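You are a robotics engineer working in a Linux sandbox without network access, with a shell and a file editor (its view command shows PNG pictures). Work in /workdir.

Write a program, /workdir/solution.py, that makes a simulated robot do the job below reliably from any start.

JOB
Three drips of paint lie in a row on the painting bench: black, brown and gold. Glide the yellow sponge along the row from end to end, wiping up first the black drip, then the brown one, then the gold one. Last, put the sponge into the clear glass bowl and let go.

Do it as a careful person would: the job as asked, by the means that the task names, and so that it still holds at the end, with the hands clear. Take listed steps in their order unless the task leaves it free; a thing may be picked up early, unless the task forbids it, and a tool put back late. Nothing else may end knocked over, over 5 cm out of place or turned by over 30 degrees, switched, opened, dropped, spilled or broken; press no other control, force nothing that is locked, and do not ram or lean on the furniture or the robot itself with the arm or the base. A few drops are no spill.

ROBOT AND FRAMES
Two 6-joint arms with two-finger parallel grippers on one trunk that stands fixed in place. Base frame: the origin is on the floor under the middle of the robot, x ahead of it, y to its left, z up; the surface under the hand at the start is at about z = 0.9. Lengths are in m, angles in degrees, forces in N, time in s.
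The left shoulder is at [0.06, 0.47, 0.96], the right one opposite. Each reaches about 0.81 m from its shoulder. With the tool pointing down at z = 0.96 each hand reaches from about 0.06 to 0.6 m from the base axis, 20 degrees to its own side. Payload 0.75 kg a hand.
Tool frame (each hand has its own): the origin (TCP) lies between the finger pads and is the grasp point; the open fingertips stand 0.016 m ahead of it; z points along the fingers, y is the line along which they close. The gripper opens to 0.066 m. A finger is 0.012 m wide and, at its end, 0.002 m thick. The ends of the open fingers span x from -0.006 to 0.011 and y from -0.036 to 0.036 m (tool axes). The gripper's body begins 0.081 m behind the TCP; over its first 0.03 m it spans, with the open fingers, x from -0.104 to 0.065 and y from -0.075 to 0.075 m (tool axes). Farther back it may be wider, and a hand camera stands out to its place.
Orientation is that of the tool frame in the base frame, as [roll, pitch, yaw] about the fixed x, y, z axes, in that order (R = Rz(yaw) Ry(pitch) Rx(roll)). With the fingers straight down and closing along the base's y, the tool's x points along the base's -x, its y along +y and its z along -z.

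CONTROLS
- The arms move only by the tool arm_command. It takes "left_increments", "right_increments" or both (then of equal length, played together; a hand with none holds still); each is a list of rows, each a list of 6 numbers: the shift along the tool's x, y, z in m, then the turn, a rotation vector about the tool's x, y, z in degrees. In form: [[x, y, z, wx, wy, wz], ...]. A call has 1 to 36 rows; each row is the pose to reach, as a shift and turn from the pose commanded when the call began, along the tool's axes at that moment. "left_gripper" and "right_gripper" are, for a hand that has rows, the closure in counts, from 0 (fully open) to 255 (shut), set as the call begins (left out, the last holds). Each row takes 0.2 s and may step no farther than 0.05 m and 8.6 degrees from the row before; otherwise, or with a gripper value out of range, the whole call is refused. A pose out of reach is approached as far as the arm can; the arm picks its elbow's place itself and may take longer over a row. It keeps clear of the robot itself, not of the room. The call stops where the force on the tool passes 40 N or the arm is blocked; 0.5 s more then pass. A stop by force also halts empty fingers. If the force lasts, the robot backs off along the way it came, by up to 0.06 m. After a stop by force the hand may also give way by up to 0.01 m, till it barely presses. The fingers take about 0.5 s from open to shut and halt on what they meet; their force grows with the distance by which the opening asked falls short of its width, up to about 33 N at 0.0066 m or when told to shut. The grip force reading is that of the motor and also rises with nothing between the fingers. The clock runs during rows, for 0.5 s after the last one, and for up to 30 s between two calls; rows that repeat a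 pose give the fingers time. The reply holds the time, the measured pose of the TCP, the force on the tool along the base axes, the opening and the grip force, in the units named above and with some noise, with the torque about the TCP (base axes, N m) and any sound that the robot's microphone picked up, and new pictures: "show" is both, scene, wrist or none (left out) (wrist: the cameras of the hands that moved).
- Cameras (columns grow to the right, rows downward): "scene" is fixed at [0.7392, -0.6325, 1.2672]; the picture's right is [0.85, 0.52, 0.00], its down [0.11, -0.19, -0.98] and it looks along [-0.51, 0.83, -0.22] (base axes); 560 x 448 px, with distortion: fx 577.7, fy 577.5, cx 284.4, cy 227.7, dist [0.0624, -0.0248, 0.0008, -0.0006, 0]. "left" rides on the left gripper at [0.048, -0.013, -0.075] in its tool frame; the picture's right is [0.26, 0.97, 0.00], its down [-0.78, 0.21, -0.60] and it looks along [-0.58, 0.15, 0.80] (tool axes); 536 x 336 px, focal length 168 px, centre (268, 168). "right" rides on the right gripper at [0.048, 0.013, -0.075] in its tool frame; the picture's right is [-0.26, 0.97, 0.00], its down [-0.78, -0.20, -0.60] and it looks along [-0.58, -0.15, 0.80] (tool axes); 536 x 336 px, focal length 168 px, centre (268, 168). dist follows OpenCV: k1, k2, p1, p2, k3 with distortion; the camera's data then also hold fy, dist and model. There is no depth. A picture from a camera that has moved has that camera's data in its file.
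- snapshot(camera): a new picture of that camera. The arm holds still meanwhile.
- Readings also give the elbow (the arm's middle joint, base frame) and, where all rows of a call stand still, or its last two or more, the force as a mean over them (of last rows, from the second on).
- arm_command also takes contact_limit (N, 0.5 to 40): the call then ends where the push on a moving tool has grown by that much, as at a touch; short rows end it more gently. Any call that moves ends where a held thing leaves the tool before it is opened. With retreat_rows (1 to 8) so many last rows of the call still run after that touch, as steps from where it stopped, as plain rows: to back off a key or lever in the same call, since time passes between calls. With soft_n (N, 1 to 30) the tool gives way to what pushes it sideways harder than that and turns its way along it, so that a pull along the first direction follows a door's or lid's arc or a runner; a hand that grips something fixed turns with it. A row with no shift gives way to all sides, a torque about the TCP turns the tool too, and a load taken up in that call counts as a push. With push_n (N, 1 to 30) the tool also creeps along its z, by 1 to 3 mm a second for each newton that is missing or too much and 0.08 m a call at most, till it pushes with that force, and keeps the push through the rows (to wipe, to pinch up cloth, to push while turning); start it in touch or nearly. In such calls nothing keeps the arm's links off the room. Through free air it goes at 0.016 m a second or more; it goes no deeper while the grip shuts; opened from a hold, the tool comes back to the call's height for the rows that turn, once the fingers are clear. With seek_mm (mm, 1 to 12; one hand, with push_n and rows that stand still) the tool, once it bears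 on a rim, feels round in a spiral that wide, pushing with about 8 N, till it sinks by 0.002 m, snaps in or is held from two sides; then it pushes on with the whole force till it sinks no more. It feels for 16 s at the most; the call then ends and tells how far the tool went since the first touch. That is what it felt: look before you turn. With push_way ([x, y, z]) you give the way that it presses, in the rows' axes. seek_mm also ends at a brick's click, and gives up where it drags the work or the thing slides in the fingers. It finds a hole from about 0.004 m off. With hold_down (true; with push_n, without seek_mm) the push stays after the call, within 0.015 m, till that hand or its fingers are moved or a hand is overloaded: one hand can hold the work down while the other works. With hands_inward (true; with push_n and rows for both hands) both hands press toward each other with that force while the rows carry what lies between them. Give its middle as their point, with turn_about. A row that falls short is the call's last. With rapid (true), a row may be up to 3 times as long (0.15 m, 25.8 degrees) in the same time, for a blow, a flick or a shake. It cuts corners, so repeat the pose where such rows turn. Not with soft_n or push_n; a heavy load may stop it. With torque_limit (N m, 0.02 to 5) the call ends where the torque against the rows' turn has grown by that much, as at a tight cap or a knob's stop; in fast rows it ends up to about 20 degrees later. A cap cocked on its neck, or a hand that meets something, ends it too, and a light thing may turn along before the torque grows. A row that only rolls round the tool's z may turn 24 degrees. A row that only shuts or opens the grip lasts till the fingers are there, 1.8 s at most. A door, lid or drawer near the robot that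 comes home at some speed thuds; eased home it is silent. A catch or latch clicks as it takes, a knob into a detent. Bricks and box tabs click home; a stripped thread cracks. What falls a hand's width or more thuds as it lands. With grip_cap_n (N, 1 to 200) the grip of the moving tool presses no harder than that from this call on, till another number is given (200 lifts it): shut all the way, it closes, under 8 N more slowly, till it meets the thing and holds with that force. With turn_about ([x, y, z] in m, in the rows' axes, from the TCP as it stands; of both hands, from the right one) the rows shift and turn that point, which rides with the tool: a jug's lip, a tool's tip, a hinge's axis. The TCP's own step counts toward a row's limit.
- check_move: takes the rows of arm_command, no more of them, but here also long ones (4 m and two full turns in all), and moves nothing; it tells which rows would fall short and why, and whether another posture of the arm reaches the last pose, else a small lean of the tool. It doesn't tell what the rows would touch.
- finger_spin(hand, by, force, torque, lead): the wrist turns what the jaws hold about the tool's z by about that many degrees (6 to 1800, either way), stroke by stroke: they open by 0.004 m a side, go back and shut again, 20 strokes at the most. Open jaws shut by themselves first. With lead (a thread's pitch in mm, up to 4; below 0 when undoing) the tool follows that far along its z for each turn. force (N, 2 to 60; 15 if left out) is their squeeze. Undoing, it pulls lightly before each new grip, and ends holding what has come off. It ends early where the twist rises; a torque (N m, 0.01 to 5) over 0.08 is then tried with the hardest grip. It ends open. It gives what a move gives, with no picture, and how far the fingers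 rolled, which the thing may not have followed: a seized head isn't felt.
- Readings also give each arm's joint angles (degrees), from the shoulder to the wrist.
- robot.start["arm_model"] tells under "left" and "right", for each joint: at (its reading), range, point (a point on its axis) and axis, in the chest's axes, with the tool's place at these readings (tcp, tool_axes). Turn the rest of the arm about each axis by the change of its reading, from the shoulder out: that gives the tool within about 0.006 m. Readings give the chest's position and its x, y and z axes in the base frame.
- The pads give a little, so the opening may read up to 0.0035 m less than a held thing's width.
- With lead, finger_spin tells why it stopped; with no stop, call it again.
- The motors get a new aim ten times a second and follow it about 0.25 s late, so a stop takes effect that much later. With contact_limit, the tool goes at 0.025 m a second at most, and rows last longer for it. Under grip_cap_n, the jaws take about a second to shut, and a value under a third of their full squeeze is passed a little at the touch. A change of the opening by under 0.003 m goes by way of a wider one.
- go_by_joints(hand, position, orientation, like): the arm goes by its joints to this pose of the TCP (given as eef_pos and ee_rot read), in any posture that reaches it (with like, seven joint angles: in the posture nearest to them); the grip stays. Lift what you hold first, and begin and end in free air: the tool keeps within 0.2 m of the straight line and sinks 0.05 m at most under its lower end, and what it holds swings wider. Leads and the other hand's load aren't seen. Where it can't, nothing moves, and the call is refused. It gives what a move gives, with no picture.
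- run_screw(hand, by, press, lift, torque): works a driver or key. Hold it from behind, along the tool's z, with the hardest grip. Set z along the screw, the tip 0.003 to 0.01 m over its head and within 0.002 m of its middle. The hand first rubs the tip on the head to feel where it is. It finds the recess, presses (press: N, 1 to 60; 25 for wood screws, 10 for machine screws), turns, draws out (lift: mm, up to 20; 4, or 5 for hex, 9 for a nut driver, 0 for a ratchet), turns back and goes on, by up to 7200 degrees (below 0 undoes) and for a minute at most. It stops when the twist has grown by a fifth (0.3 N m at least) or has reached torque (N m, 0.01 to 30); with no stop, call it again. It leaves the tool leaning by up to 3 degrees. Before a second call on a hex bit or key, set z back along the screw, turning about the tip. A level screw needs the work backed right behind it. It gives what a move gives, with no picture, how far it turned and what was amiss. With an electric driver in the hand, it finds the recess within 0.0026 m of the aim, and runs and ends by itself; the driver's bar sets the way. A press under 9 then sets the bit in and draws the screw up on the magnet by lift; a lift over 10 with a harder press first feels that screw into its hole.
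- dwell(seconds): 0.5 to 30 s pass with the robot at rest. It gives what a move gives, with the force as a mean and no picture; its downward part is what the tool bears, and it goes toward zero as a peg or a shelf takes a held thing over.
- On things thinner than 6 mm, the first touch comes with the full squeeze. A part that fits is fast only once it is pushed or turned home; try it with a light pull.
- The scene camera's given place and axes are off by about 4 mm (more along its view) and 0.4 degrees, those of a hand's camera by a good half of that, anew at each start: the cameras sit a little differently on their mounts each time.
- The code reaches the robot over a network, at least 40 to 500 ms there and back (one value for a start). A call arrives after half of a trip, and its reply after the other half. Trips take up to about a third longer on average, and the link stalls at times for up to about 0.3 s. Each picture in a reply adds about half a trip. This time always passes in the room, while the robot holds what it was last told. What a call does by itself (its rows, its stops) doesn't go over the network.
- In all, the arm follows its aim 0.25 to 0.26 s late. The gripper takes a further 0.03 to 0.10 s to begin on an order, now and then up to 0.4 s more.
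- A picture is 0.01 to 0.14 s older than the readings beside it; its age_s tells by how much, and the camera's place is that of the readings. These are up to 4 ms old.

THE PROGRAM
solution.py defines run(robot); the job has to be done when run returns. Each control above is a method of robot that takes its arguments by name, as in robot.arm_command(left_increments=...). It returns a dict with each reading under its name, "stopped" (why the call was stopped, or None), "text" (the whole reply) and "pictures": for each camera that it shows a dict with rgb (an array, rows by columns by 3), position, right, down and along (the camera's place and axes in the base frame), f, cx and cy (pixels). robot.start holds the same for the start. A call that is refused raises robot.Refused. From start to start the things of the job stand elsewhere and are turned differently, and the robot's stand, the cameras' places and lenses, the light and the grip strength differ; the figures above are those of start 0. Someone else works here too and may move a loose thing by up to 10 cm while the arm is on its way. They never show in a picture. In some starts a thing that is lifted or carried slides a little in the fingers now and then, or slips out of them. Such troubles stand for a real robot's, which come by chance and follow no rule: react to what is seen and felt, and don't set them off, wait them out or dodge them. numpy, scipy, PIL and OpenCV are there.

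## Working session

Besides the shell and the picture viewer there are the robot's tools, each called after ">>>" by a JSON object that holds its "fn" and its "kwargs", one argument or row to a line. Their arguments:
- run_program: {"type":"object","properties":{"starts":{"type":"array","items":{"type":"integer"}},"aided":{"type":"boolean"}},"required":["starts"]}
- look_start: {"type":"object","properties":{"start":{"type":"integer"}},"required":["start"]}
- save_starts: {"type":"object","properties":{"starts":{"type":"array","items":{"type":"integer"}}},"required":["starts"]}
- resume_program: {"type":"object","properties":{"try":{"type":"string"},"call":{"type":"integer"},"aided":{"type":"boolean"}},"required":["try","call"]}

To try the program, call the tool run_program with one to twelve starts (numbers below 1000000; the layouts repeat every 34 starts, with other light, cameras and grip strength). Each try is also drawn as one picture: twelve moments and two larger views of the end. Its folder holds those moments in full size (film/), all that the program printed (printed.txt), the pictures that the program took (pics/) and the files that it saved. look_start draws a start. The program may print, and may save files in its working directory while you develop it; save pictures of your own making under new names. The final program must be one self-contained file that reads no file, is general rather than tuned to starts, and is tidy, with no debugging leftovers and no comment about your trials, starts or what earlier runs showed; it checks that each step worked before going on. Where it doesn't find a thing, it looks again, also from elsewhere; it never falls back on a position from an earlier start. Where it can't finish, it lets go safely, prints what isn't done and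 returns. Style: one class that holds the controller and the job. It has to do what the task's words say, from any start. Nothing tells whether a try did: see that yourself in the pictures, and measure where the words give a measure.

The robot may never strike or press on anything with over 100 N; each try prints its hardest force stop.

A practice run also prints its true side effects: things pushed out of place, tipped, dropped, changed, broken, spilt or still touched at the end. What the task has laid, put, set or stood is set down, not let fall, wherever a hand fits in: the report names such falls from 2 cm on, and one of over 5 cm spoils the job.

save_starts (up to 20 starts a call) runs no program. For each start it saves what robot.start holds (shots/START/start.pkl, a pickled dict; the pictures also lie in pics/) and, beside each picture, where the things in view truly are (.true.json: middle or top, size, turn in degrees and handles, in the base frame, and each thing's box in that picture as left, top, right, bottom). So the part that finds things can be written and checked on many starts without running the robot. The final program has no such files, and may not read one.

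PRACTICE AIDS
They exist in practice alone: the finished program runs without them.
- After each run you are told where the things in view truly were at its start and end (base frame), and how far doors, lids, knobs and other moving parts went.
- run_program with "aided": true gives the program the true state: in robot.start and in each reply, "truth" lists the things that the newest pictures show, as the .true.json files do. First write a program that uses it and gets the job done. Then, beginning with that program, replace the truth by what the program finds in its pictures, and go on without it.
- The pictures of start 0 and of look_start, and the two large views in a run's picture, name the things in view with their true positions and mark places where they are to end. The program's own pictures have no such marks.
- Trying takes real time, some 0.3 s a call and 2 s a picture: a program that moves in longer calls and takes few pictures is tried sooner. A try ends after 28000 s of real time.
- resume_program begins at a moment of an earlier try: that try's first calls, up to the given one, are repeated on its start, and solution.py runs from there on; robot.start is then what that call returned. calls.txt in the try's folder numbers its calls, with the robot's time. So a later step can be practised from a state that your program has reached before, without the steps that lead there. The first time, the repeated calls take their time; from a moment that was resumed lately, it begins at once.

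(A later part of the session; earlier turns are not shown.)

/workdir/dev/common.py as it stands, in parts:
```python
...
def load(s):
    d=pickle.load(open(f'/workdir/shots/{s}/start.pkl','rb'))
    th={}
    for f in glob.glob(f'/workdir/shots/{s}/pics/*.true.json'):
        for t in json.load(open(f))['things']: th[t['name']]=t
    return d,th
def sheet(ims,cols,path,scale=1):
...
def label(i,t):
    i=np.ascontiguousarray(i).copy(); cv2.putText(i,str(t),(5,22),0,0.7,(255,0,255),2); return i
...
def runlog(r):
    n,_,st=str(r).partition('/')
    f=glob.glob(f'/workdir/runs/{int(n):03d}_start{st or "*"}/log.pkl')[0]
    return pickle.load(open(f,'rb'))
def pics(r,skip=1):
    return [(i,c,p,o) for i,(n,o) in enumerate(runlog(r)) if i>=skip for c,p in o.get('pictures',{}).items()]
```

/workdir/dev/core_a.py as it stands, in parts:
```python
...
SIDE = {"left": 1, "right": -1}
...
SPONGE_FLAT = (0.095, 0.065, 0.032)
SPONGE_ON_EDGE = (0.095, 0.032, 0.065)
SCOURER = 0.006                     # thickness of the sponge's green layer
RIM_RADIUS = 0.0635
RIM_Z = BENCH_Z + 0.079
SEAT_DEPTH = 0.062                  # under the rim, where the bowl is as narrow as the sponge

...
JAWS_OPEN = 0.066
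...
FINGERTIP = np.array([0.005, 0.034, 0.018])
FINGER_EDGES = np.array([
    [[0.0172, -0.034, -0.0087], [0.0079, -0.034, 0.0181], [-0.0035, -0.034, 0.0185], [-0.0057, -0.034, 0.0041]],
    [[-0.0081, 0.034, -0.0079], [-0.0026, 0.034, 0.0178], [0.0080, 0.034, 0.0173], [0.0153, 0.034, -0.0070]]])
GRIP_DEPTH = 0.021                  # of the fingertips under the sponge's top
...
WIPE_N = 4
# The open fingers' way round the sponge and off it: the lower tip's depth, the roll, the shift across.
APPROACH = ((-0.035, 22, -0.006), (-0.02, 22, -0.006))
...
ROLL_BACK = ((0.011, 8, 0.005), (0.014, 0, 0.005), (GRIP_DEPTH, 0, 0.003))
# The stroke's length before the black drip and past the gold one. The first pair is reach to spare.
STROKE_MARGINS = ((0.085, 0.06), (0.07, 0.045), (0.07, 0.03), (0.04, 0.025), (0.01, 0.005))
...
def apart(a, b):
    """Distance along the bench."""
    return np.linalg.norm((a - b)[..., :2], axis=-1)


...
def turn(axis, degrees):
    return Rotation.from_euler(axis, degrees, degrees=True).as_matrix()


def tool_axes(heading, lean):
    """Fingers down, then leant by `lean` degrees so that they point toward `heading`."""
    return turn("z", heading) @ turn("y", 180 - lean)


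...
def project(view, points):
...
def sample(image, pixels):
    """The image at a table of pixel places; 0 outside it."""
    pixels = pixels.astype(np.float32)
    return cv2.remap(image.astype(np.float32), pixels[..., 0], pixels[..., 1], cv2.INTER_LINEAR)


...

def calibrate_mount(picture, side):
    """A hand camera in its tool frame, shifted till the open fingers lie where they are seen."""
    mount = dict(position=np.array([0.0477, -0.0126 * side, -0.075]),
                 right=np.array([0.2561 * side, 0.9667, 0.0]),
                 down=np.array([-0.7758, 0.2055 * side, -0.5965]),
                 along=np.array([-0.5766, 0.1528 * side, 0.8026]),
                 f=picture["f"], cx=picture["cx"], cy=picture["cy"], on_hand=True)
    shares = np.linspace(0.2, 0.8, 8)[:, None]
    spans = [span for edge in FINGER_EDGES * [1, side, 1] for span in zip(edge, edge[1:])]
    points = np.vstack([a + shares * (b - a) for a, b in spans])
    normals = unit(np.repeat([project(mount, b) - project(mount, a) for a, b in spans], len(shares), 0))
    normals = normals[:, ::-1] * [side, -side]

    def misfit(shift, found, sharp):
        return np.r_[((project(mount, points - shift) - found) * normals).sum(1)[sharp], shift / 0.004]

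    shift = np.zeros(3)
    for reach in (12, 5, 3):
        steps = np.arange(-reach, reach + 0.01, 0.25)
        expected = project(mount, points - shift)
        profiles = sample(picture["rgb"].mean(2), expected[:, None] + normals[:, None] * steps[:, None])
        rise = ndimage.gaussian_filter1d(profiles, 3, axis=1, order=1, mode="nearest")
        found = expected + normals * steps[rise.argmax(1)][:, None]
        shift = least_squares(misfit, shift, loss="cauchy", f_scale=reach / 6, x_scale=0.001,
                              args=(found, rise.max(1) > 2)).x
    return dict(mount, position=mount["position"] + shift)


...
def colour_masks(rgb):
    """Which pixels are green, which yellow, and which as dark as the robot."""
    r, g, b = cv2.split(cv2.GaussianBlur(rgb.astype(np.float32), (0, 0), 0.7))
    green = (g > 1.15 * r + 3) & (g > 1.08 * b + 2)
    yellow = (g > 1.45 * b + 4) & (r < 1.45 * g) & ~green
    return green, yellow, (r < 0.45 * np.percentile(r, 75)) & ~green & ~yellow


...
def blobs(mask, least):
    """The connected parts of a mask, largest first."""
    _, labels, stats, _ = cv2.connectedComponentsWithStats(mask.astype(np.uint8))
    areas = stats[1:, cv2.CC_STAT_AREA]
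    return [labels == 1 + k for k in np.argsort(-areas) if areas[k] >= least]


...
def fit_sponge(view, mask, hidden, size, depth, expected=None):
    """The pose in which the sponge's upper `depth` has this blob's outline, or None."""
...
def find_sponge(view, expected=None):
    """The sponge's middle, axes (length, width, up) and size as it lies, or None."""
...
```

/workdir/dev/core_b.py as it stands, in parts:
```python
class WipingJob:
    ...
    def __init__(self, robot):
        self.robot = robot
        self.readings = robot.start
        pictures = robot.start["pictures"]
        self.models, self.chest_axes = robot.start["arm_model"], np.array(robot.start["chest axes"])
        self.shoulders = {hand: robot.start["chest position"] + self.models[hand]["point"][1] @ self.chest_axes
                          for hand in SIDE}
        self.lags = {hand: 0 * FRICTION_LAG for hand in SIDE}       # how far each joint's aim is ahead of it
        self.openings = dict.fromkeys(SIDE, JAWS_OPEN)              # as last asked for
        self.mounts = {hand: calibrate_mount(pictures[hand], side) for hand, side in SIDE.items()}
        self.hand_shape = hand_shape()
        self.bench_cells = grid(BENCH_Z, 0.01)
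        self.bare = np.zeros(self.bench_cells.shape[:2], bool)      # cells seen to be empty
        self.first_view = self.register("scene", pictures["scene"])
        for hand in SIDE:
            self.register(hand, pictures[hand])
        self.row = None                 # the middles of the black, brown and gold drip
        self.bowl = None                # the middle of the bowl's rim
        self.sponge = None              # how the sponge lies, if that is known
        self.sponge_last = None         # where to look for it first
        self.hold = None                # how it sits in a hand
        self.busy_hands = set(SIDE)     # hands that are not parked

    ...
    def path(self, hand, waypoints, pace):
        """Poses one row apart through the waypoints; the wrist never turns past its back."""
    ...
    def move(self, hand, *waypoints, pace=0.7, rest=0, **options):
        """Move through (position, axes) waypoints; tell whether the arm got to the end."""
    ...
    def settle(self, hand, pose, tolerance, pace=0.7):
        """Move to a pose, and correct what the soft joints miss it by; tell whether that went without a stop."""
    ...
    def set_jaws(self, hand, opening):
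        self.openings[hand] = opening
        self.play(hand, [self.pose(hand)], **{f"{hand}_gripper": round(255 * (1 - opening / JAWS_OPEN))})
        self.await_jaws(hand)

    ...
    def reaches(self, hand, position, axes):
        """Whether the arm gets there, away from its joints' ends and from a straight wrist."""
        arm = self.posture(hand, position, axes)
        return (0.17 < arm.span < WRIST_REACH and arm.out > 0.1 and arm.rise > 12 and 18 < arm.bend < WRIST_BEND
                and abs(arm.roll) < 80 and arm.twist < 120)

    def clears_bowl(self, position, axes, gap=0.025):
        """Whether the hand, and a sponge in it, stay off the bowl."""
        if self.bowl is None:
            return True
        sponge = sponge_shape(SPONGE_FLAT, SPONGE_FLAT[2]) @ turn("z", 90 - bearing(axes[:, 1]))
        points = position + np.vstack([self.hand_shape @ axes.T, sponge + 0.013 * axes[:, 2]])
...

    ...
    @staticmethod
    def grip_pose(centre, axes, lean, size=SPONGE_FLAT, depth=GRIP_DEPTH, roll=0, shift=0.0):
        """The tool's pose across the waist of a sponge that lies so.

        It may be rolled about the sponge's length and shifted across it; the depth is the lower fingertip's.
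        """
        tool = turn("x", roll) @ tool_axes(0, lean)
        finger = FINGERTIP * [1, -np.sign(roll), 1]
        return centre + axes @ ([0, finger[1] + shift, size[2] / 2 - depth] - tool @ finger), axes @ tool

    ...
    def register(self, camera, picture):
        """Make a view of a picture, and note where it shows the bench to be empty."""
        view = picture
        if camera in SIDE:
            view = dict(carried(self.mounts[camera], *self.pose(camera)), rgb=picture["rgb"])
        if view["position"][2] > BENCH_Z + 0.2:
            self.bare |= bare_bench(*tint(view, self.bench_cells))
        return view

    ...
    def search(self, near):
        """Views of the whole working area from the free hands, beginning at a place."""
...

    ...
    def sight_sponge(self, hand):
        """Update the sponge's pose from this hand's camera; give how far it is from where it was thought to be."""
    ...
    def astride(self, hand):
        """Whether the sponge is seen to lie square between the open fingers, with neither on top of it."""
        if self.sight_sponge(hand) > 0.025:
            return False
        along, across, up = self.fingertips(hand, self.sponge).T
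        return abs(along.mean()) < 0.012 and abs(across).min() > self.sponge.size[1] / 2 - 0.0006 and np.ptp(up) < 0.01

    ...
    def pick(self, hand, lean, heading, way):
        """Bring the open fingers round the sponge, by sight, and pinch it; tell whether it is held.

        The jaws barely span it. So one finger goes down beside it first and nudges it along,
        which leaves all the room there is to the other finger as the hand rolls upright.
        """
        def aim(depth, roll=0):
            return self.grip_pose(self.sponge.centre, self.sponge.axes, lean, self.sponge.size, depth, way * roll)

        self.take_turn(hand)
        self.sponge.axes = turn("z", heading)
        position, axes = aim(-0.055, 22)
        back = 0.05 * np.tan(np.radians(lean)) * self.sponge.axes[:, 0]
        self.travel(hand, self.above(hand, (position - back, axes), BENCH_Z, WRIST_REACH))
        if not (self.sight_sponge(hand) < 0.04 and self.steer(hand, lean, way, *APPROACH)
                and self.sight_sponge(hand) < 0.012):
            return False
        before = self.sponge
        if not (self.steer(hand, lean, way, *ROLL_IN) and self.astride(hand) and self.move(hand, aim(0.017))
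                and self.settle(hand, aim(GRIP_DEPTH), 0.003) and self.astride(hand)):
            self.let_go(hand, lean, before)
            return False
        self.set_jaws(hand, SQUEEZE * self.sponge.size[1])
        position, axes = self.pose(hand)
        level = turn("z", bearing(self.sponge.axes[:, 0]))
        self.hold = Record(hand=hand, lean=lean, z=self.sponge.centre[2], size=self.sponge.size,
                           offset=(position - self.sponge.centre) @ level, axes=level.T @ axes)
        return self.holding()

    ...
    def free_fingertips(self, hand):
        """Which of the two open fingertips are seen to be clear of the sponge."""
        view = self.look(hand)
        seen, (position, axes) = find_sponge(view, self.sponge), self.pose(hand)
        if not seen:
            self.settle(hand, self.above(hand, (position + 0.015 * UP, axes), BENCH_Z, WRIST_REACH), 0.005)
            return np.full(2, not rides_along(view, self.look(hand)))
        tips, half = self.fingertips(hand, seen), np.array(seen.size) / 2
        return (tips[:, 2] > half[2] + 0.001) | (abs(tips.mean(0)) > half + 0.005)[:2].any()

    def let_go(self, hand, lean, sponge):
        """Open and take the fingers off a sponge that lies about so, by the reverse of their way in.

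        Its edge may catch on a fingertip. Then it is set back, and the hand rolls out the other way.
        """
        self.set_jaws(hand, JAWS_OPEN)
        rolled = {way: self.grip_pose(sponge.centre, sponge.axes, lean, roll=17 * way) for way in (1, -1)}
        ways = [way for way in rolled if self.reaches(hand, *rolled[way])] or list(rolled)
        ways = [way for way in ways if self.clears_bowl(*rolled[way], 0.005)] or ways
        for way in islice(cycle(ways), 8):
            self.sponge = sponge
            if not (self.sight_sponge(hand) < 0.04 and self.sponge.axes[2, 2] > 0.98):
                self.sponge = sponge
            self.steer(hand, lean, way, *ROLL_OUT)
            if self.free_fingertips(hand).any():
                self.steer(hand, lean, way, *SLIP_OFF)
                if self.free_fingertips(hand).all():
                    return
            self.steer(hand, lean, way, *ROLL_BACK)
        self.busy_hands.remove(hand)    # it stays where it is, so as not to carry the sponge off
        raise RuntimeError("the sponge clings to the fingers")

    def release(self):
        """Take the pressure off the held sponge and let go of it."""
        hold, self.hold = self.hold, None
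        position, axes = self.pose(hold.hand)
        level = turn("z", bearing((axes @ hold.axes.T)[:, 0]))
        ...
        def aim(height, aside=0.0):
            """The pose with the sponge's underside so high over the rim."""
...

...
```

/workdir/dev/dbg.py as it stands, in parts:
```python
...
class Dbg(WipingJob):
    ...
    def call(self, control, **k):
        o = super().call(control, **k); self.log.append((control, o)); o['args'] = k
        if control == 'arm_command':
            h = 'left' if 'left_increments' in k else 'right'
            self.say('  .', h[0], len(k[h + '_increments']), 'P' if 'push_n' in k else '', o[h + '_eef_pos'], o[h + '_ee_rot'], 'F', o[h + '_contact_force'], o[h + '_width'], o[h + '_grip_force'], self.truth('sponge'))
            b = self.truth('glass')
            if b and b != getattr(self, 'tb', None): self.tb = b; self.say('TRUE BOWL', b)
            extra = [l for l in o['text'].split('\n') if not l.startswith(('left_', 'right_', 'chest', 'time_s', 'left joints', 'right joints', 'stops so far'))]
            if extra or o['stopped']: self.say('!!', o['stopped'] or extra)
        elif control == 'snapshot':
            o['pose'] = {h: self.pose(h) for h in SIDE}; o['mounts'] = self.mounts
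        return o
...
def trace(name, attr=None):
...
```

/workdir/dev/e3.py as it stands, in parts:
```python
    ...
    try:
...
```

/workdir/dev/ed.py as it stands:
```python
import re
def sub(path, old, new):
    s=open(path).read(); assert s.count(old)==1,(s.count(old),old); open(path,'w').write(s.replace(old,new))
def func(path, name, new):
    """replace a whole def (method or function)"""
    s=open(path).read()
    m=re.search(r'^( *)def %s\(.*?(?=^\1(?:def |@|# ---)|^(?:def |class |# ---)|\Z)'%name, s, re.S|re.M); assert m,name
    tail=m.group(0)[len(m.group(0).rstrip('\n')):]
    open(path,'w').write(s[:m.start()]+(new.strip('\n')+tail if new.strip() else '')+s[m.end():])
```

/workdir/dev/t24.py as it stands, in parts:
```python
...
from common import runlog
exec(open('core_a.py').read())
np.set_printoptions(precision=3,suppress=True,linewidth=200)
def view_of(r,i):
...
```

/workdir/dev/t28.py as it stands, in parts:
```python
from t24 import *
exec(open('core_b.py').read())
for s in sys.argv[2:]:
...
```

View /workdir/out/a.png

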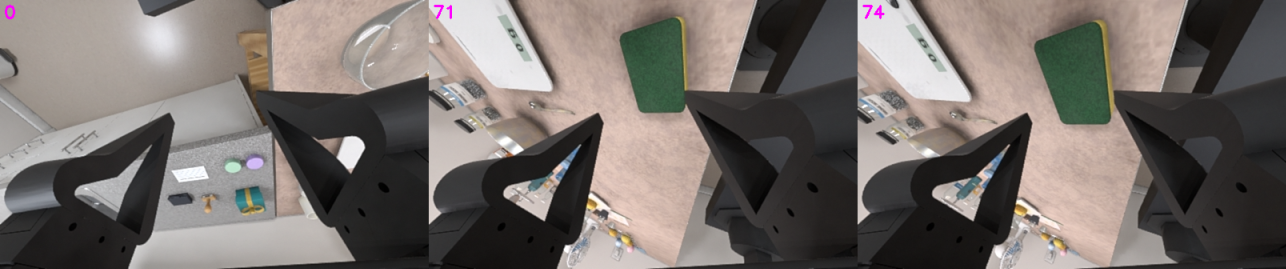

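```bash
cd /workdir/dev && cat > t38.py <<'EOF'
from t24 import *
from common import load,pics,sheet,label
import glob,pickle,os
if not os.path.exists('/tmp/mp.pkl'):
    D={}
    for f in sorted(glob.glob('/workdir/runs/02[045]_*/trace.txt')):
        m=re.search(r'(\d+)_start(\d+)',f); r=f'{int(m.group(1))}/{m.group(2)}'
        for h in SIDE:
            L=runlog(r); P=[]
            for i,c,p,o in pics(r,0):
                k=i
                while h+'_width' not in L[k][1]: k-=1
                if c==h and L[k][1][h+'_width']>0.064 and L[k][1][h+'_eef_pos'][2]>0.975: P.append((i,p))
            if len(P)>2: D[r,h]=P[:5]
        runlog.cache_clear()
    pickle.dump(D,open('/tmp/mp.pkl','wb'))
D=pickle.load(open('/tmp/mp.pkl','rb'))
E=[];S=[]
for (r,h),P in D.items():
    ms=[calibrate_mount(p,SIDE[h]) for i,p in P]
    a=np.array([m['position'] for m in ms])*1000; med=np.median(a,0); e=a-med; S.append(med-[47.7,-12.6*SIDE[h],-75])
    t=np.array([project(m,FINGERTIP*[[1,-1,1],[1,1,1]]) for m in ms]); te=abs(t-np.median(t,0)).max((1,2)); E+=list(te)
    for (i,p),x,y in zip(P,e,te):
        if y>1.2: print(r,h,i,x.round(1),round(y,1))
print(len(E),np.percentile(E,[50,90,99]),np.mean(S,0),np.std(S,0))
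EOF
python3 t38.py; python3 - <<'EOF'
from ed import *
sub('core_a.py','''    for reach in (12, 5, 3):
''','''    for reach, ceiling in ((12, 70), (5, 90), (2.5, 255)):
''')
sub('core_a.py','''ndimage.gaussian_filter1d(profiles, 3, axis=1''','''ndimage.gaussian_filter1d(np.minimum(profiles, ceiling), 3, axis=1''')
EOF
echo; python3 t38.py
```

```text
20/2 right 57 [-2.7 -2.9  6.2] 7.8
20/3 right 0 [ 0.7  0.7 -1.6] 1.9
20/5 right 61 [ 0.6  0.7 -1.7] 1.9
20/7 left 5 [ 2.  -2.2 -4.6] 5.8
20/8 right 0 [ 3.2  3.4 -7. ] 7.9
20/9 right 83 [  5.1   6.  -11.9] 14.7
25/11 right 0 [ 1.9  2.1 -4.8] 5.2
25/16 right 131 [-2.9  1.2  6.8] 6.7
198 [0.082 0.476 7.789] [-0.183  0.071 -0.198] [1.54  1.272 2.629]

20/2 right 57 [-2.8 -3.   6.3] 7.9
20/29 left 21 [-1.5  3.7  7.9] 11.1
20/29 right 16 [ 1.2  1.3 -2.7] 3.6
20/3 right 0 [-0.7 -0.8  1.4] 1.9
20/3 right 57 [ 0.5  0.5 -1.1] 1.3
20/3 right 96 [-1.3 -1.5  2.8] 3.9
20/8 right 0 [ 3.2  3.3 -6.9] 7.8
20/9 right 83 [  5.   6. -12.] 14.9
24/3 left 5 [  5.1  -5.4 -10.6] 12.0
24/3 left 8 [ 4.6 -3.4 -6.5] 7.5
25/11 right 0 [ 1.8  2.1 -4.8] 5.2
25/11 right 71 [-1.4 -3.7  7.5] 10.2
25/11 right 127 [-1.4 -3.7  7.5] 10.2
25/16 right 131 [-2.   0.8  7.6] 5.9
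25/19 right 89 [ 2.1  2.4 -4.3] 6.1
198 [ 0.097  0.672 11.134] [-0.169  0.103 -0.238] [1.519 1.258 2.641]
```

```bash
cd /workdir/dev && cat > t39.py <<'EOF'
from t24 import *
from common import sheet,label
import pickle
D=pickle.load(open('/tmp/mp.pkl','rb')); ims=[]
for r,h,i in (('25/11','right',0),('25/11','right',74),('20/8','right',0),('20/9','right',83)):
    p=dict(D[r,h])[i]; m=calibrate_mount(p,SIDE[h]); im=cv2.resize(p['rgb'],None,fx=3,fy=3,interpolation=cv2.INTER_CUBIC)
    for mm,col in ((m,(255,0,0)),(dict(m,position=np.array([0.0477,-0.0126*SIDE[h],-0.075])),(0,255,255))):
        for e in FINGER_EDGES*[1,SIDE[h],1]: cv2.polylines(im,[np.rint(project(mm,e)*3+1).astype(np.int32)],False,col,1)
    ims.append(label(im[270:650,450:1200],r))
sheet(ims,2,'/workdir/out/a.png',1)
EOF
python3 t39.py
```

```text
(no output)
```

View /workdir/out/a.png

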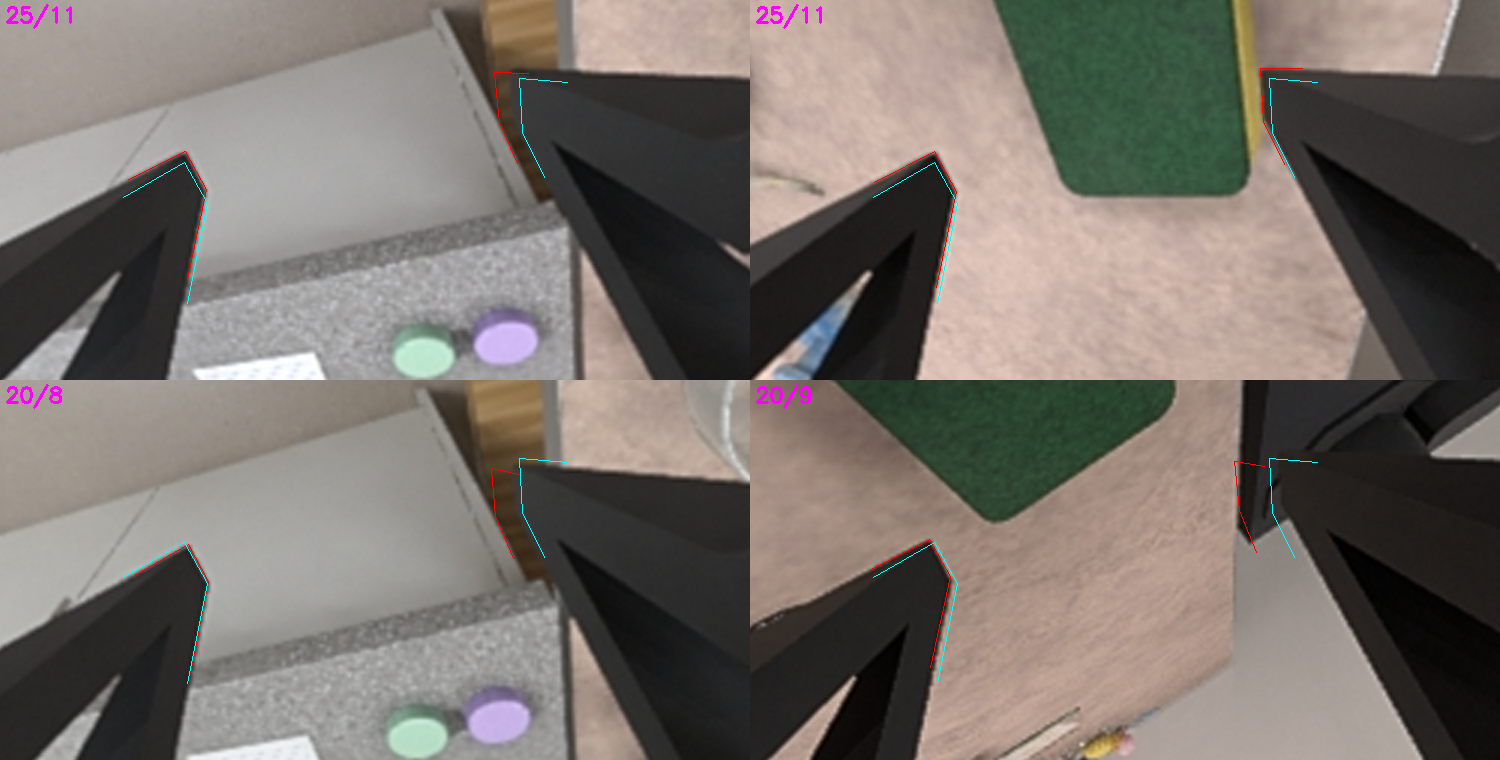

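```bash
cd /workdir/dev && python3 - <<'EOF'
from ed import *
A,B='core_a.py','core_b.py'
sub(A,'''    for reach, ceiling in ((12, 70), (5, 90), (2.5, 255)):
''','''    for reach in (12, 5, 3):
''')
sub(A,'np.minimum(profiles, ceiling)','profiles')
sub(A,'''def calibrate_mount(picture, side):
    """A hand camera in its tool frame, shifted till the open fingers lie where they are seen."""''','''def calibrate_mount(picture, brightness, side):
    """A hand camera in its tool frame, shifted till the open fingers lie where they show as dark."""''')
sub(A,'sample(picture["rgb"].mean(2), expected','sample(brightness, expected')
sub(B,'''        self.mounts = {hand: calibrate_mount(pictures[hand], side) for hand, side in SIDE.items()}
''','''        self.brightest = dict.fromkeys(SIDE, 0)     # over a hand's pictures; only its open fingers stay dark
        self.mounts = {}
''')
sub(B,'''        if camera in SIDE:
            view = dict(carried''','''        if camera in SIDE:
            if self.openings[camera] == JAWS_OPEN:
                self.brightest[camera] = np.maximum(self.brightest[camera], picture["rgb"].mean(2))
                self.mounts[camera] = calibrate_mount(picture, self.brightest[camera], SIDE[camera])
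            view = dict(carried''')
sub('dbg.py',"o['mounts'] = self.mounts","o['mounts'] = dict(self.mounts)")
sub('t38.py',"ms=[calibrate_mount(p,SIDE[h]) for i,p in P]","ms=[calibrate_mount(p,np.max([q['rgb'].mean(2) for _,q in P[:k+1]],0),SIDE[h]) for k,(i,p) in enumerate(P)]")
EOF
python3 t38.py
cat > t40.py <<'EOF'
from t24 import *
from common import sheet,label
import glob
def tipsof(r,i,f):
    L=runlog(r); (c,_),=L[i][1]['pictures'].items(); p,R=L[i][1]['pose'][c]
    if not f: return '-'
    ax=f.axes*([1,1,1] if f.axes[:,1]@R[:,1]>0 else [-1,-1,1])
    tips=[(p+R@(FINGERTIP*[1,sg,1])-f.centre)@ax for sg in (-1,1)]; y=R[:,1]@ax
    return f"x{(tips[0][0]+tips[1][0])*500:.0f} y{(tips[0][1]+tips[1][1])*500:.1f} d{16-tips[0][2]*1000:.0f},{16-tips[1][2]*1000:.0f} w{np.degrees(y[0]):.0f} r{np.degrees(np.arcsin(ax[2,1])):.0f} p{np.degrees(np.arcsin(ax[2,0])):.0f} e{f.error:.1f}"
if __name__=='__main__':
 for s in (10,12,13,15,16,19):
    r=f'25/{s}'; T=open(f'/workdir/runs/025_start{s}/trace.txt').read().split('\n')
    ev=[(int(l[1:].split()[0]),l) for l in T if 'sight_sponge' in l or '] pick' in l or 'astride' in l]; prev=None
    for k,(i,l) in enumerate(ev):
        if 'sight' not in l: continue
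        nxt=[q for _,q in ev[k:] if '] pick' in q]
        if not nxt: break
        lean=int(nxt[0].split('(')[1].split(',')[1])
        if lean<35: continue
        v=view_of(r,i)
        if 'astride' in ev[k+1][1]:
            g,y,d=colour_masks(v['rgb']); w=ndimage.binary_closing(g|y,np.ones((3,3)))
            print(r,i,lean,tipsof(r,i,fit_sponge(v,blobs(g,120)[0],d,SPONGE_FLAT,SCOURER,prev)),'||',tipsof(r,i,fit_sponge(v,blobs(w,120)[0],d,SPONGE_FLAT,0.031,prev)),'|| prev',tipsof(r,i,prev))
        else: prev=find_sponge(v)
EOF
python3 t40.py
```

```text
20/3 right 0 [ 0.6  0.7 -1.5] 1.9
20/8 right 0 [ 3.2  3.3 -6.9] 7.8
25/11 right 0 [ 1.8  2.1 -4.7] 5.2
198 [0.022 0.114 1.954] [-0.188  0.07  -0.177] [1.54  1.281 2.629]
25/12 15 45 x-2 y0.9 d12,12 w-4 r2 p-1 e0.6 || x-2 y0.8 d12,12 w-4 r1 p-1 e0.3 || prev x-1 y10.2 d13,13 w-0 r1 p-1 e0.1
25/12 18 45 x-1 y0.7 d19,19 w0 r2 p-0 e0.4 || x-1 y0.4 d20,20 w1 r1 p-1 e0.4 || prev x1 y9.9 d21,21 w4 r1 p-1 e0.1
25/13 15 35 x4 y-0.9 d13,13 w-2 r2 p3 e0.3 || x3 y-1.0 d13,14 w-2 r2 p3 e0.5 || prev x0 y-10.5 d13,12 w-0 r2 p4 e0.2
25/13 18 35 x1 y0.4 d21,21 w-1 r2 p4 e0.3 || x0 y0.4 d22,22 w-0 r2 p2 e0.5 || prev x-4 y-8.6 d21,20 w2 r2 p4 e0.2
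25/15 67 50 x-1 y-0.9 d11,11 w1 r1 p-1 e0.5 || x-1 y-0.5 d11,12 w-0 r1 p-2 e0.4 || prev x0 y-10.1 d13,13 w-0 r0 p-1 e0.1
25/15 70 50 x7 y0.3 d23,22 w-2 r0 p-1 e0.3 || x1 y-0.7 d23,22 w1 r0 p-2 e0.6 || prev x1 y-9.9 d25,25 w-1 r0 p-1 e0.1
25/16 15 45 x1 y-1.0 d10,9 w0 r-1 p1 e0.5 || x1 y-1.0 d10,9 w0 r-1 p1 e0.4 || prev x1 y-9.8 d13,13 w-0 r-1 p1 e0.2
25/16 18 45 x-1 y0.5 d21,22 w-1 r-1 p2 e0.5 || x-1 y0.2 d22,22 w0 r-1 p1 e0.4 || prev x-0 y-8.8 d24,24 w-1 r-1 p1 e0.2
25/19 15 50 x-1 y-1.1 d11,11 w1 r-0 p-2 e0.5 || x-1 y-1.2 d11,11 w1 r-1 p-3 e0.4 || prev x0 y-9.7 d13,13 w0 r-0 p-2 e0.2
25/19 18 50 x11 y-2.9 d24,24 w-0 r-1 p-3 e0.3 || - || prev x0 y-7.6 d25,24 w-1 r-0 p-2 e0.2
25/19 44 50 x-1 y-1.0 d10,10 w1 r-0 p-1 e0.4 || x-1 y-1.1 d11,11 w2 r-1 p-2 e0.4 || prev x-0 y-9.8 d13,13 w-0 r-1 p-2 e0.2
25/19 47 50 x10 y-1.4 d23,23 w-3 r-1 p-2 e0.3 || x-0 y0.5 d23,23 w-0 r-0 p-2 e0.9 || prev x2 y-7.5 d25,25 w-2 r-1 p-2 e0.2
```

```bash
cd /workdir/dev && python3 - <<'EOF'
from t40 import *
for r,a,i in (('25/10',8,15),('22/2',92,99),('24/26',121,128)):
    prev=find_sponge(view_of(r,a)); v=view_of(r,i); g,y,d=colour_masks(v['rgb']); w=ndimage.binary_closing(g|y,np.ones((3,3)))
    print(r,i,tipsof(r,i,fit_sponge(v,blobs(g,120)[0],d,SPONGE_FLAT,SCOURER,prev)),'||',tipsof(r,i,fit_sponge(v,blobs(w,120)[0],d,SPONGE_FLAT,0.031,prev)),'|| prev',tipsof(r,i,prev))
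r='25/10'; prev=find_sponge(view_of(r,8))
for i in (20,23,28,32):
    f=find_sponge(view_of(r,i),prev); g=find_sponge(view_of(r,i)); print(i,f and (f.size,f.centre),tipsof(r,i,f),'|',g and (g.size,g.centre),tipsof(r,i,g))
EOF
python3 t32.py 25/10:9-14
```

```text
25/10 15 x2 y0.7 d16,7 w1 r-9 p1 e0.6 || x2 y0.4 d16,8 w2 r-10 p0 e0.6 || prev x-0 y9.2 d10,11 w0 r-2 p2 e0.1
22/2 99 x-1 y5.0 d14,17 w-3 r5 p3 e0.4 || x-1 y4.9 d14,17 w-3 r5 p3 e0.5 || prev x1 y-11.2 d7,7 w-0 r3 p2 e0.2
24/26 128 x0 y2.6 d6,6 w1 r2 p-2 e0.2 || x0 y2.6 d6,6 w1 r2 p-2 e0.2 || prev x1 y9.5 d8,8 w-0 r2 p-2 e0.2
20 None - | None -
23 None - | None -
28 ((0.095, 0.032, 0.065), array([0.371, 0.08 , 0.934])) x-1 y11.9 d28,5 w6 r-4 p2 e0.7 | None -
32 None - | None -
25/10:9-14
  9 [-0.7 -1.1 -0.2] [0.3568, 0.0814, 0.966] [153.0, 43.4, 130.2]
  10 [-1.5 -1.1 -0.7] [0.3574, 0.083, 0.952] [154.1, 44.1, 130.5]
  11 [-0.5  0.1 -4.1] [0.3623, 0.0903, 0.944] [157.9, 44.1, 133.6]
  12 [0.6 0.1 0. ] [0.366, 0.0946, 0.9454] [165.5, 45.7, 138.5]
  13 [ 0.  -0.7  0.6] [0.3682, 0.0981, 0.9426] [174.0, 46.6, 144.4]
  14 [-0.6 -0.4  2.4] [0.3696, 0.1015, 0.9388] [-176.8, 47.1, 151.1]
```

```bash
cd /workdir/dev && python3 - <<'EOF'
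from ed import *
A,B='core_a.py','core_b.py'
s=open(A).read(); a=s.index("# The open fingers' way round"); b=s.index("# The stroke's length")
s=s[:a]+'''# The open fingers' ways round the sponge and off it: the lower tip's depth, the roll, the shifts across and along.
APPROACH = ((-0.035, 22, -0.006), (-0.02, 22, -0.006))
ROLL_IN = ((-0.005, 21, -0.006), (0.007, 20, -0.004), (0.008, 17, 0.002), (0.0095, 12, 0.005), (0.011, 6, 0.008),
           (0.013, 0, 0.010))
ROLL_OUT = ((0.012, 0, 0.002), (0.011, 6, 0.004), (0.011, 12, 0.005), (0.011, 17, 0.005))
SLIP_OFF = ((0.009, 17, -0.003), (0, 17, -0.006), (-0.014, 17, -0.006))
ROLL_BACK = ((0.011, 8, 0.005), (0.014, 0, 0.005), (0.018, 0, 0.003))
RUB_OFF = tuple((0.012 - 0.002 * k, 0, 0, 0.007 * (-1) ** k) for k in range(10))
'''+s[b:]
open(A,'w').write(s)
sub(A,'SEAT_DEPTH = 0.062 ','SEAT_DEPTH = 0.057 ')
func(B,'grip_pose','''
    def grip_pose(centre, axes, lean, size=SPONGE_FLAT, depth=GRIP_DEPTH, roll=0, across=0.0, along=0.0):
        """The tool's pose across the waist of a sponge that lies so.

        It may be rolled about the sponge's length and shifted; the depth is the lower fingertip's.
        """
        tool = turn("x", roll) @ tool_axes(0, lean)
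        finger = FINGERTIP * [1, -np.sign(roll), 1]
        return centre + axes @ ([along, finger[1] + across, size[2] / 2 - depth] - tool @ finger), axes @ tool
''')
func(B,'steer','''
    def steer(self, hand, lean, way, stages):
        """Take the open fingers through stages about the sponge, rolled to this side; tell whether they got through."""
        return all(self.move(hand, self.grip_pose(self.sponge.centre, self.sponge.axes, lean, self.sponge.size,
                                                  depth, way * roll, way * across, *along))
                   for depth, roll, across, *along in stages)
''')
s=open(B).read().replace('way, *APPROACH','way, APPROACH').replace('way, *ROLL_IN','way, ROLL_IN'); open(B,'w').write(s)
sub(B,'''                and self.settle(hand, aim(GRIP_DEPTH), 0.003) and self.astride(hand)):''','''                and self.settle(hand, aim(GRIP_DEPTH), 0.003)):''')
sub(B,'np.ptp(up) < 0.01','np.ptp(up) < 0.006')
sub(B,'''        return (tips[:, 2] > half[2] + 0.001) | (abs(tips.mean(0)) > half + 0.005)[:2].any()''','''        loose = seen.size == SPONGE_ON_EDGE or (abs(tips.mean(0)) > half + 0.005)[:2].any()
        return loose | (tips[:, 2] > half[2] + 0.001)''')
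func(B,'let_go','''
    def let_go(self, hand, lean, sponge):
        """Open and take the fingers off a sponge that lies about so.

        Its edge may catch on a fingertip. On the bench the hand rolls off it. In the bowl, whose wall
        holds the sponge back, it first rubs to and fro as it rises. A sponge that comes along is set back.
        """
        self.set_jaws(hand, JAWS_OPEN)
        rolled = {way: self.grip_pose(sponge.centre, sponge.axes, lean, roll=17 * way) for way in (1, -1)}
        ways = [way for way in rolled if self.reaches(hand, *rolled[way])] or list(rolled)
        ways = [way for way in ways if self.clears_bowl(*rolled[way], 0.005)] or ways
        if apart(sponge.centre, self.bowl) < RIM_RADIUS:
            ways = [0, 0, *ways]
        for way in islice(cycle(ways), 10):
            self.sponge = sponge
            if not (self.sight_sponge(hand) < 0.04 and self.sponge.axes[2, 2] > 0.98):
                self.sponge = sponge
            self.steer(hand, lean, way, ROLL_OUT if way else RUB_OFF)
            if self.free_fingertips(hand).any():
                self.steer(hand, lean, way, SLIP_OFF if way else SLIP_OFF[-1:])
                if self.free_fingertips(hand).all():
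                    return
            self.steer(hand, lean, way, ROLL_BACK)
        self.busy_hands.remove(hand)    # it stays where it is, so as not to carry the sponge off
        raise RuntimeError("the sponge clings to the fingers")
''')
EOF
./tr 25 11 20 36 | cut -c1-150; ./tr 25 17 0 400 | grep -B3 -A2 'force' | cut -c1-150
```

```text
20 pick (left,30,29.744,-1) -> True 
21 watch_scene () -> view [0.354 -0.177 0.979]
22 . l 4 [0.3583,0.3367,1.0146] [-177.4,28.7,-148.4] F [0.4,0.3,5.4] 0.0488 4.3 [0.368,0.343,1.004]
22 !! stopped in row 4 (left hand): the held thing left the tool; the commanded pose is now the measured one
26 . l 2 [0.3567,0.3375,1.0495] [-178.8,27.8,-149.1] F [0.5,-1.2,-9.3] 0.0604 0.4 [0.366,0.344,1.035]
27 . l 15 [0.4495,0.2627,1.0538] [-177.2,28.4,128.1] F [-14.9,3.7,-7.5] 0.0463 2.7 [0.452,0.26,1.026]
28 . l 5 [0.4486,0.2626,0.9477] [-177.7,28.4,128.4] F [3.8,-0.2,7.4] 0.0451 3.5 [0.449,0.258,0.921]
29 . l 1 [0.4488,0.2622,0.942] [-178.0,28.3,127.7] F [3.1,-0.1,7.6] 0.0513 3.0 [0.45,0.257,0.917]
30 . l 1 [0.4487,0.263,0.9366] [-177.7,28.3,127.9] F [-1.2,1.1,-0.7] 0.0486 3.9 [0.45,0.257,0.916]
30 !! stopped in row 1 (left hand): the held thing left the tool; the commanded pose is now the measured one
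32 . l 1 [0.45,0.2621,0.9357] [-178.4,28.9,127.5] F [4.2,0.5,9.8] 0.0465 4.5 [0.45,0.257,0.916]
33 . l 6 P [0.4499,0.2612,0.9336] [-178.4,28.9,127.3] F [1.2,0.7,11.8] 0.0488 3.6 [0.451,0.257,0.916]
33 touch_down ([0.45 0.257 0.9 ],-53.047) -> True 
34 . l 3 P [0.4523,0.2392,0.9335] [-178.2,29.0,128.2] F [12.9,-8.7,3.9] 0.0512 3.2 [0.453,0.233,0.916]
34 !! stopped in row 3 (left hand): the held thing left the tool; the commanded pose is now the measured one
34 . l 20 P [0.4883,0.1768,0.9177] [-176.6,34.5,130.8] F [2.6,-4.6,0.6] 0.049 5.3 [0.492,0.174,0.916]
34 !! stopped in row 2 (left hand): the held thing left the tool; the commanded pose is now the measured one
38 . l 20 P [0.4925,0.1365,0.9183] [-176.9,36.4,130.7] F [8.3,-5.3,2.8] 0.0414 9.6 [0.496,0.134,0.916]
38 !! stopped in row 6 (left hand): the force on the tool passed its limit at 40 N (the readings are from after the stop); the commanded pose is now t
39 . l 14 P [0.496,0.0955,0.9181] [-177.5,36.7,130.7] F [10.7,-8.6,3.1] 0.0486 5.2 [0.5,0.093,0.916]
39 !! stopped in row 5 (left hand): the force on the tool passed its limit at 40 N (the readings are from after the stop); the commanded pose is now t
39 glide () -> False 
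39 wiping_grips () -> ((left,40),(left,45),(left,50),(left,35)) 
```

```bash
cd /workdir/dev && grep -l grip_cap *.py *.v? | tr '\n' ' '; grep -h grip_cap e2.py e3.py e6.py e9.py core_b.v1 | cut -c1-220 | head; ./tr 25 17 17 39 | grep -v '!!' | cut -c1-130; for s in 12 13 14 15 16 18 19; do ./tr 25 $s 0 400 | grep ' P ' | awk -v s=$s 'BEGIN{printf "%s:",s}{split($6,a,","); printf " %s/%s/%s", substr(a[3],3,3), substr($10,4,2), $11} END{print ""}';  ./tr 25 $s 0 400 | grep -c 'left the tool'; done
```

```text
e8.py 17 . l 1 [0.4478,0.3358,0.9303] [-176.6,35.1,173.6] F [1.1,-2.4,6.2] 0.066 0.0 [0.454,0.336,0.916]
18 SS 0.002 
18 astride (left) -> True 
19 . l 1 [0.4475,0.3359,0.9298] [-176.6,35.2,173.5] F [-1.1,0.8,-0.1] 0.0509 4.3 [0.454,0.336,0.916]
22 pick (left,35,346.075,-1) -> True 
23 watch_scene () -> view [0.397 -0.297 0.979]
24 . l 4 [0.4477,0.3362,1.0495] [-177.0,34.8,173.5] F [-0.1,-0.1,-2.4] 0.0483 4.8 [0.454,0.335,1.034]
25 . l 8 [0.4872,0.2115,1.0564] [-176.7,35.3,130.5] F [-13.2,5.9,-6.1] 0.0484 4.9 [0.491,0.207,1.042]
26 . l 5 [0.4885,0.2101,0.9558] [-176.8,35.4,130.0] F [1.8,-1.4,6.1] 0.0484 4.2 [0.493,0.206,0.941]
27 . l 1 [0.4867,0.2118,0.9455] [-176.0,35.3,130.8] F [2.6,-3.0,7.9] 0.0484 4.4 [0.491,0.207,0.931]
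28 . l 1 [0.4873,0.2117,0.9354] [-176.0,35.3,130.9] F [2.2,-0.9,6.3] 0.0484 4.5 [0.492,0.207,0.921]
29 . l 6 P [0.4881,0.2117,0.9296] [-176.3,35.7,130.8] F [2.0,-1.0,7.6] 0.0487 5.3 [0.492,0.207,0.916]
30 . l 6 P [0.488,0.2117,0.9281] [-176.2,35.7,131.0] F [-6.5,1.8,-0.5] 0.0491 5.2 [0.492,0.207,0.916]
32 . l 6 P [0.492,0.2093,0.9284] [-176.9,37.3,130.6] F [-0.3,1.0,8.1] 0.0408 7.7 [0.497,0.205,0.916]
32 touch_down ([0.49 0.207 0.9 ],-51.993) -> True 
33 . l 3 P [0.4884,0.1806,0.9188] [-176.6,34.5,130.8] F [-9.0,7.3,4.2] 0.0479 7.7 [0.492,0.178,0.916]
34 . l 20 P [0.4883,0.1768,0.9177] [-176.6,34.5,130.8] F [2.6,-4.6,0.6] 0.049 5.3 [0.492,0.174,0.916]
38 . l 20 P [0.4925,0.1365,0.9183] [-176.9,36.4,130.7] F [8.3,-5.3,2.8] 0.0414 9.6 [0.496,0.134,0.916]
39 . l 14 P [0.496,0.0955,0.9181] [-177.5,36.7,130.7] F [10.7,-8.6,3.1] 0.0486 5.2 [0.5,0.093,0.916]
39 glide () -> False 
39 wiping_grips () -> ((left,40),(left,45),(left,50),(left,35)) 
39 plan_handover (((left,40),(left,45),(left,50),(left,35))) -> ([0.375 0.1 0.9 ],-75.795) 
12: 928/48/5.1 927/48/4.9 923/48/5.2 923/48/5.5 923/48/5.9 929/48/5.5
0
13: 931/48/5.2 925/48/5.5 923/48/5.4 921/48/4.8 918/48/5.8 918/48/5.5 918/48/6.8 933/48/4.7 928/48/5.0 926/48/5.6
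0
14: 924/48/5.7 923/48/5.6 922/48/5.1 916/49/6.3 916/49/6.0 916/48/6.4 922/48/5.6 921/48/5.8
0
15: 926/48/4.7 926/48/4.8 923/49/5.1 922/49/6.4 921/49/7.3 921/49/6.7 921/49/6.9 925/49/5.9
0
16: 927/47/6.1 926/47/6.5 925/47/6.1 922/47/6.8 921/47/6.1 922/47/6.3 926/47/6.1 925/47/6.3
8
18: 928/49/4.7 928/49/5.0 929/48/5.0 928/48/5.6 927/49/4.7 918/49/5.1 918/49/5.8 919/49/5.4 933/48/4.4 926/48/5.3 924/49/4.7
1
19: 927/48/5.7 926/48/6.1 923/48/6.1 924/48/5.8 923/48/5.7 926/48/5.7
0
```

```bash
cd /workdir/dev && grep -h grip_cap e8.py | cut -c1-200; for r in "20 2" "20 5" "20 9"; do echo == $r; ./tr $r 0 400 | grep -B1 'passed its limit\|pick ' | grep -v '!!\|^--' | cut -c1-125; done; python3 -c "
from common import runlog
o=runlog('25/17')[39][1]; print(o['text'][:900])"
```

```text
        if cap: j.call('arm_command',left_increments=[[0]*6]*4,left_gripper=255,grip_cap_n=int(cap))
        else: j.call('arm_command',left_increments=[[0]*6]*4,left_gripper=125,grip_cap_n=200)
== 20 2
19 . l 4 [0.4846,0.3512,0.927] [-177.0,45.2,-135.4] F [5.6,-3.9,4.3] 0.0404 6.9 [0.496,0.372,0.916]
19 pick (left,45,40.812,-1) -> True 
32 . l 1 [0.4943,-0.0692,1.0412] [-178.0,44.7,130.1] F [12.0,-16.3,7.5] 0.0419 6.0 [0.505,-0.068,1.017]
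74 . r 4 [0.3921,-0.0335,0.9288] [-179.7,1.1,-73.6] F [1.6,2.5,4.5] 0.0455 7.9 [0.395,-0.04,0.916]
74 pick (right,0,104.098,-1) -> True 
150 pick (right,0,93.600,-1) -> True 
== 20 5
18 . l 4 [0.595,0.3354,0.9354] [-173.7,43.2,130.6] F [-4.0,0.6,3.8] 0.0413 6.9 [0.594,0.324,0.916]
18 pick (left,40,302.883,1) -> True 
32 . l 2 [0.5301,-0.0282,1.0355] [-174.0,41.5,136.7] F [-25.5,25.7,-11.7] 0.0413 6.0 [0.533,-0.041,1.02]
33 . l 1 [0.526,-0.0259,1.0301] [-173.8,40.0,136.8] F [15.6,-14.1,10.0] 0.0413 6.7 [0.528,-0.039,1.014]
74 . r 4 [0.4245,-0.0697,0.9304] [-178.2,1.3,-55.6] F [19.4,20.9,3.3] 0.042 5.8 [0.43,-0.077,0.917]
74 pick (right,0,133.725,-1) -> True 
== 20 9
21 pick (right,40,61.530,1) -> True 
97 pick (right,40,86.308,1) -> True 
111 . r 1 [0.4508,0.0989,0.9363] [179.2,40.1,-100.6] F [-20.2,-24.9,-5.0] 0.0408 5.9 [0.446,0.116,0.921]
159 pick (right,0,139.751,-1) -> True 
time_s: 46.4
left_eef_pos: [0.496, 0.0955, 0.9181]
left_ee_rot: [-177.5, 36.7, 130.7]
left_contact_force: [10.7, -8.6, 3.1]
left_wrist_torque: [0.21, 0.17, -0.07]
left_width: 0.0486
left_grip_force: 5.2
left_joint angles: [37.3, 26.3, 0.0, 88.2, 18.7, 31.3, -25.9]
left_elbow: [0.2066, 0.3546, 1.2028]
right_eef_pos: [0.2821, -0.4718, 1.1435]
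right_ee_rot: [-179.9, 1.3, 179.8]
right_contact_force: [-0.4, 0.6, 0.1]
right_wrist_torque: [0.05, -0.01, 0.05]
right_width: 0.0658
right_grip_force: 0.0
right_joint angles: [-0.3, -24.5, 0.0, 97.9, -0.1, 105.3, -0.2]
right_elbow: [-0.0103, -0.471, 1.259]
left joints allow a turn about the tool's z of: [150.0, -200.0]
chest position: [-0.0001, -0.0, 0.9601]
chest axes: [[1.0, 0.0, 0.0], [0.0, 1.0, 0.0], [0.0, 0.0, 1.0]]
stops so far: 2, the hardest at 40 N
stopped in row 5 (left hand): the force on the tool passed its limit at 40 N (the readings are 
```

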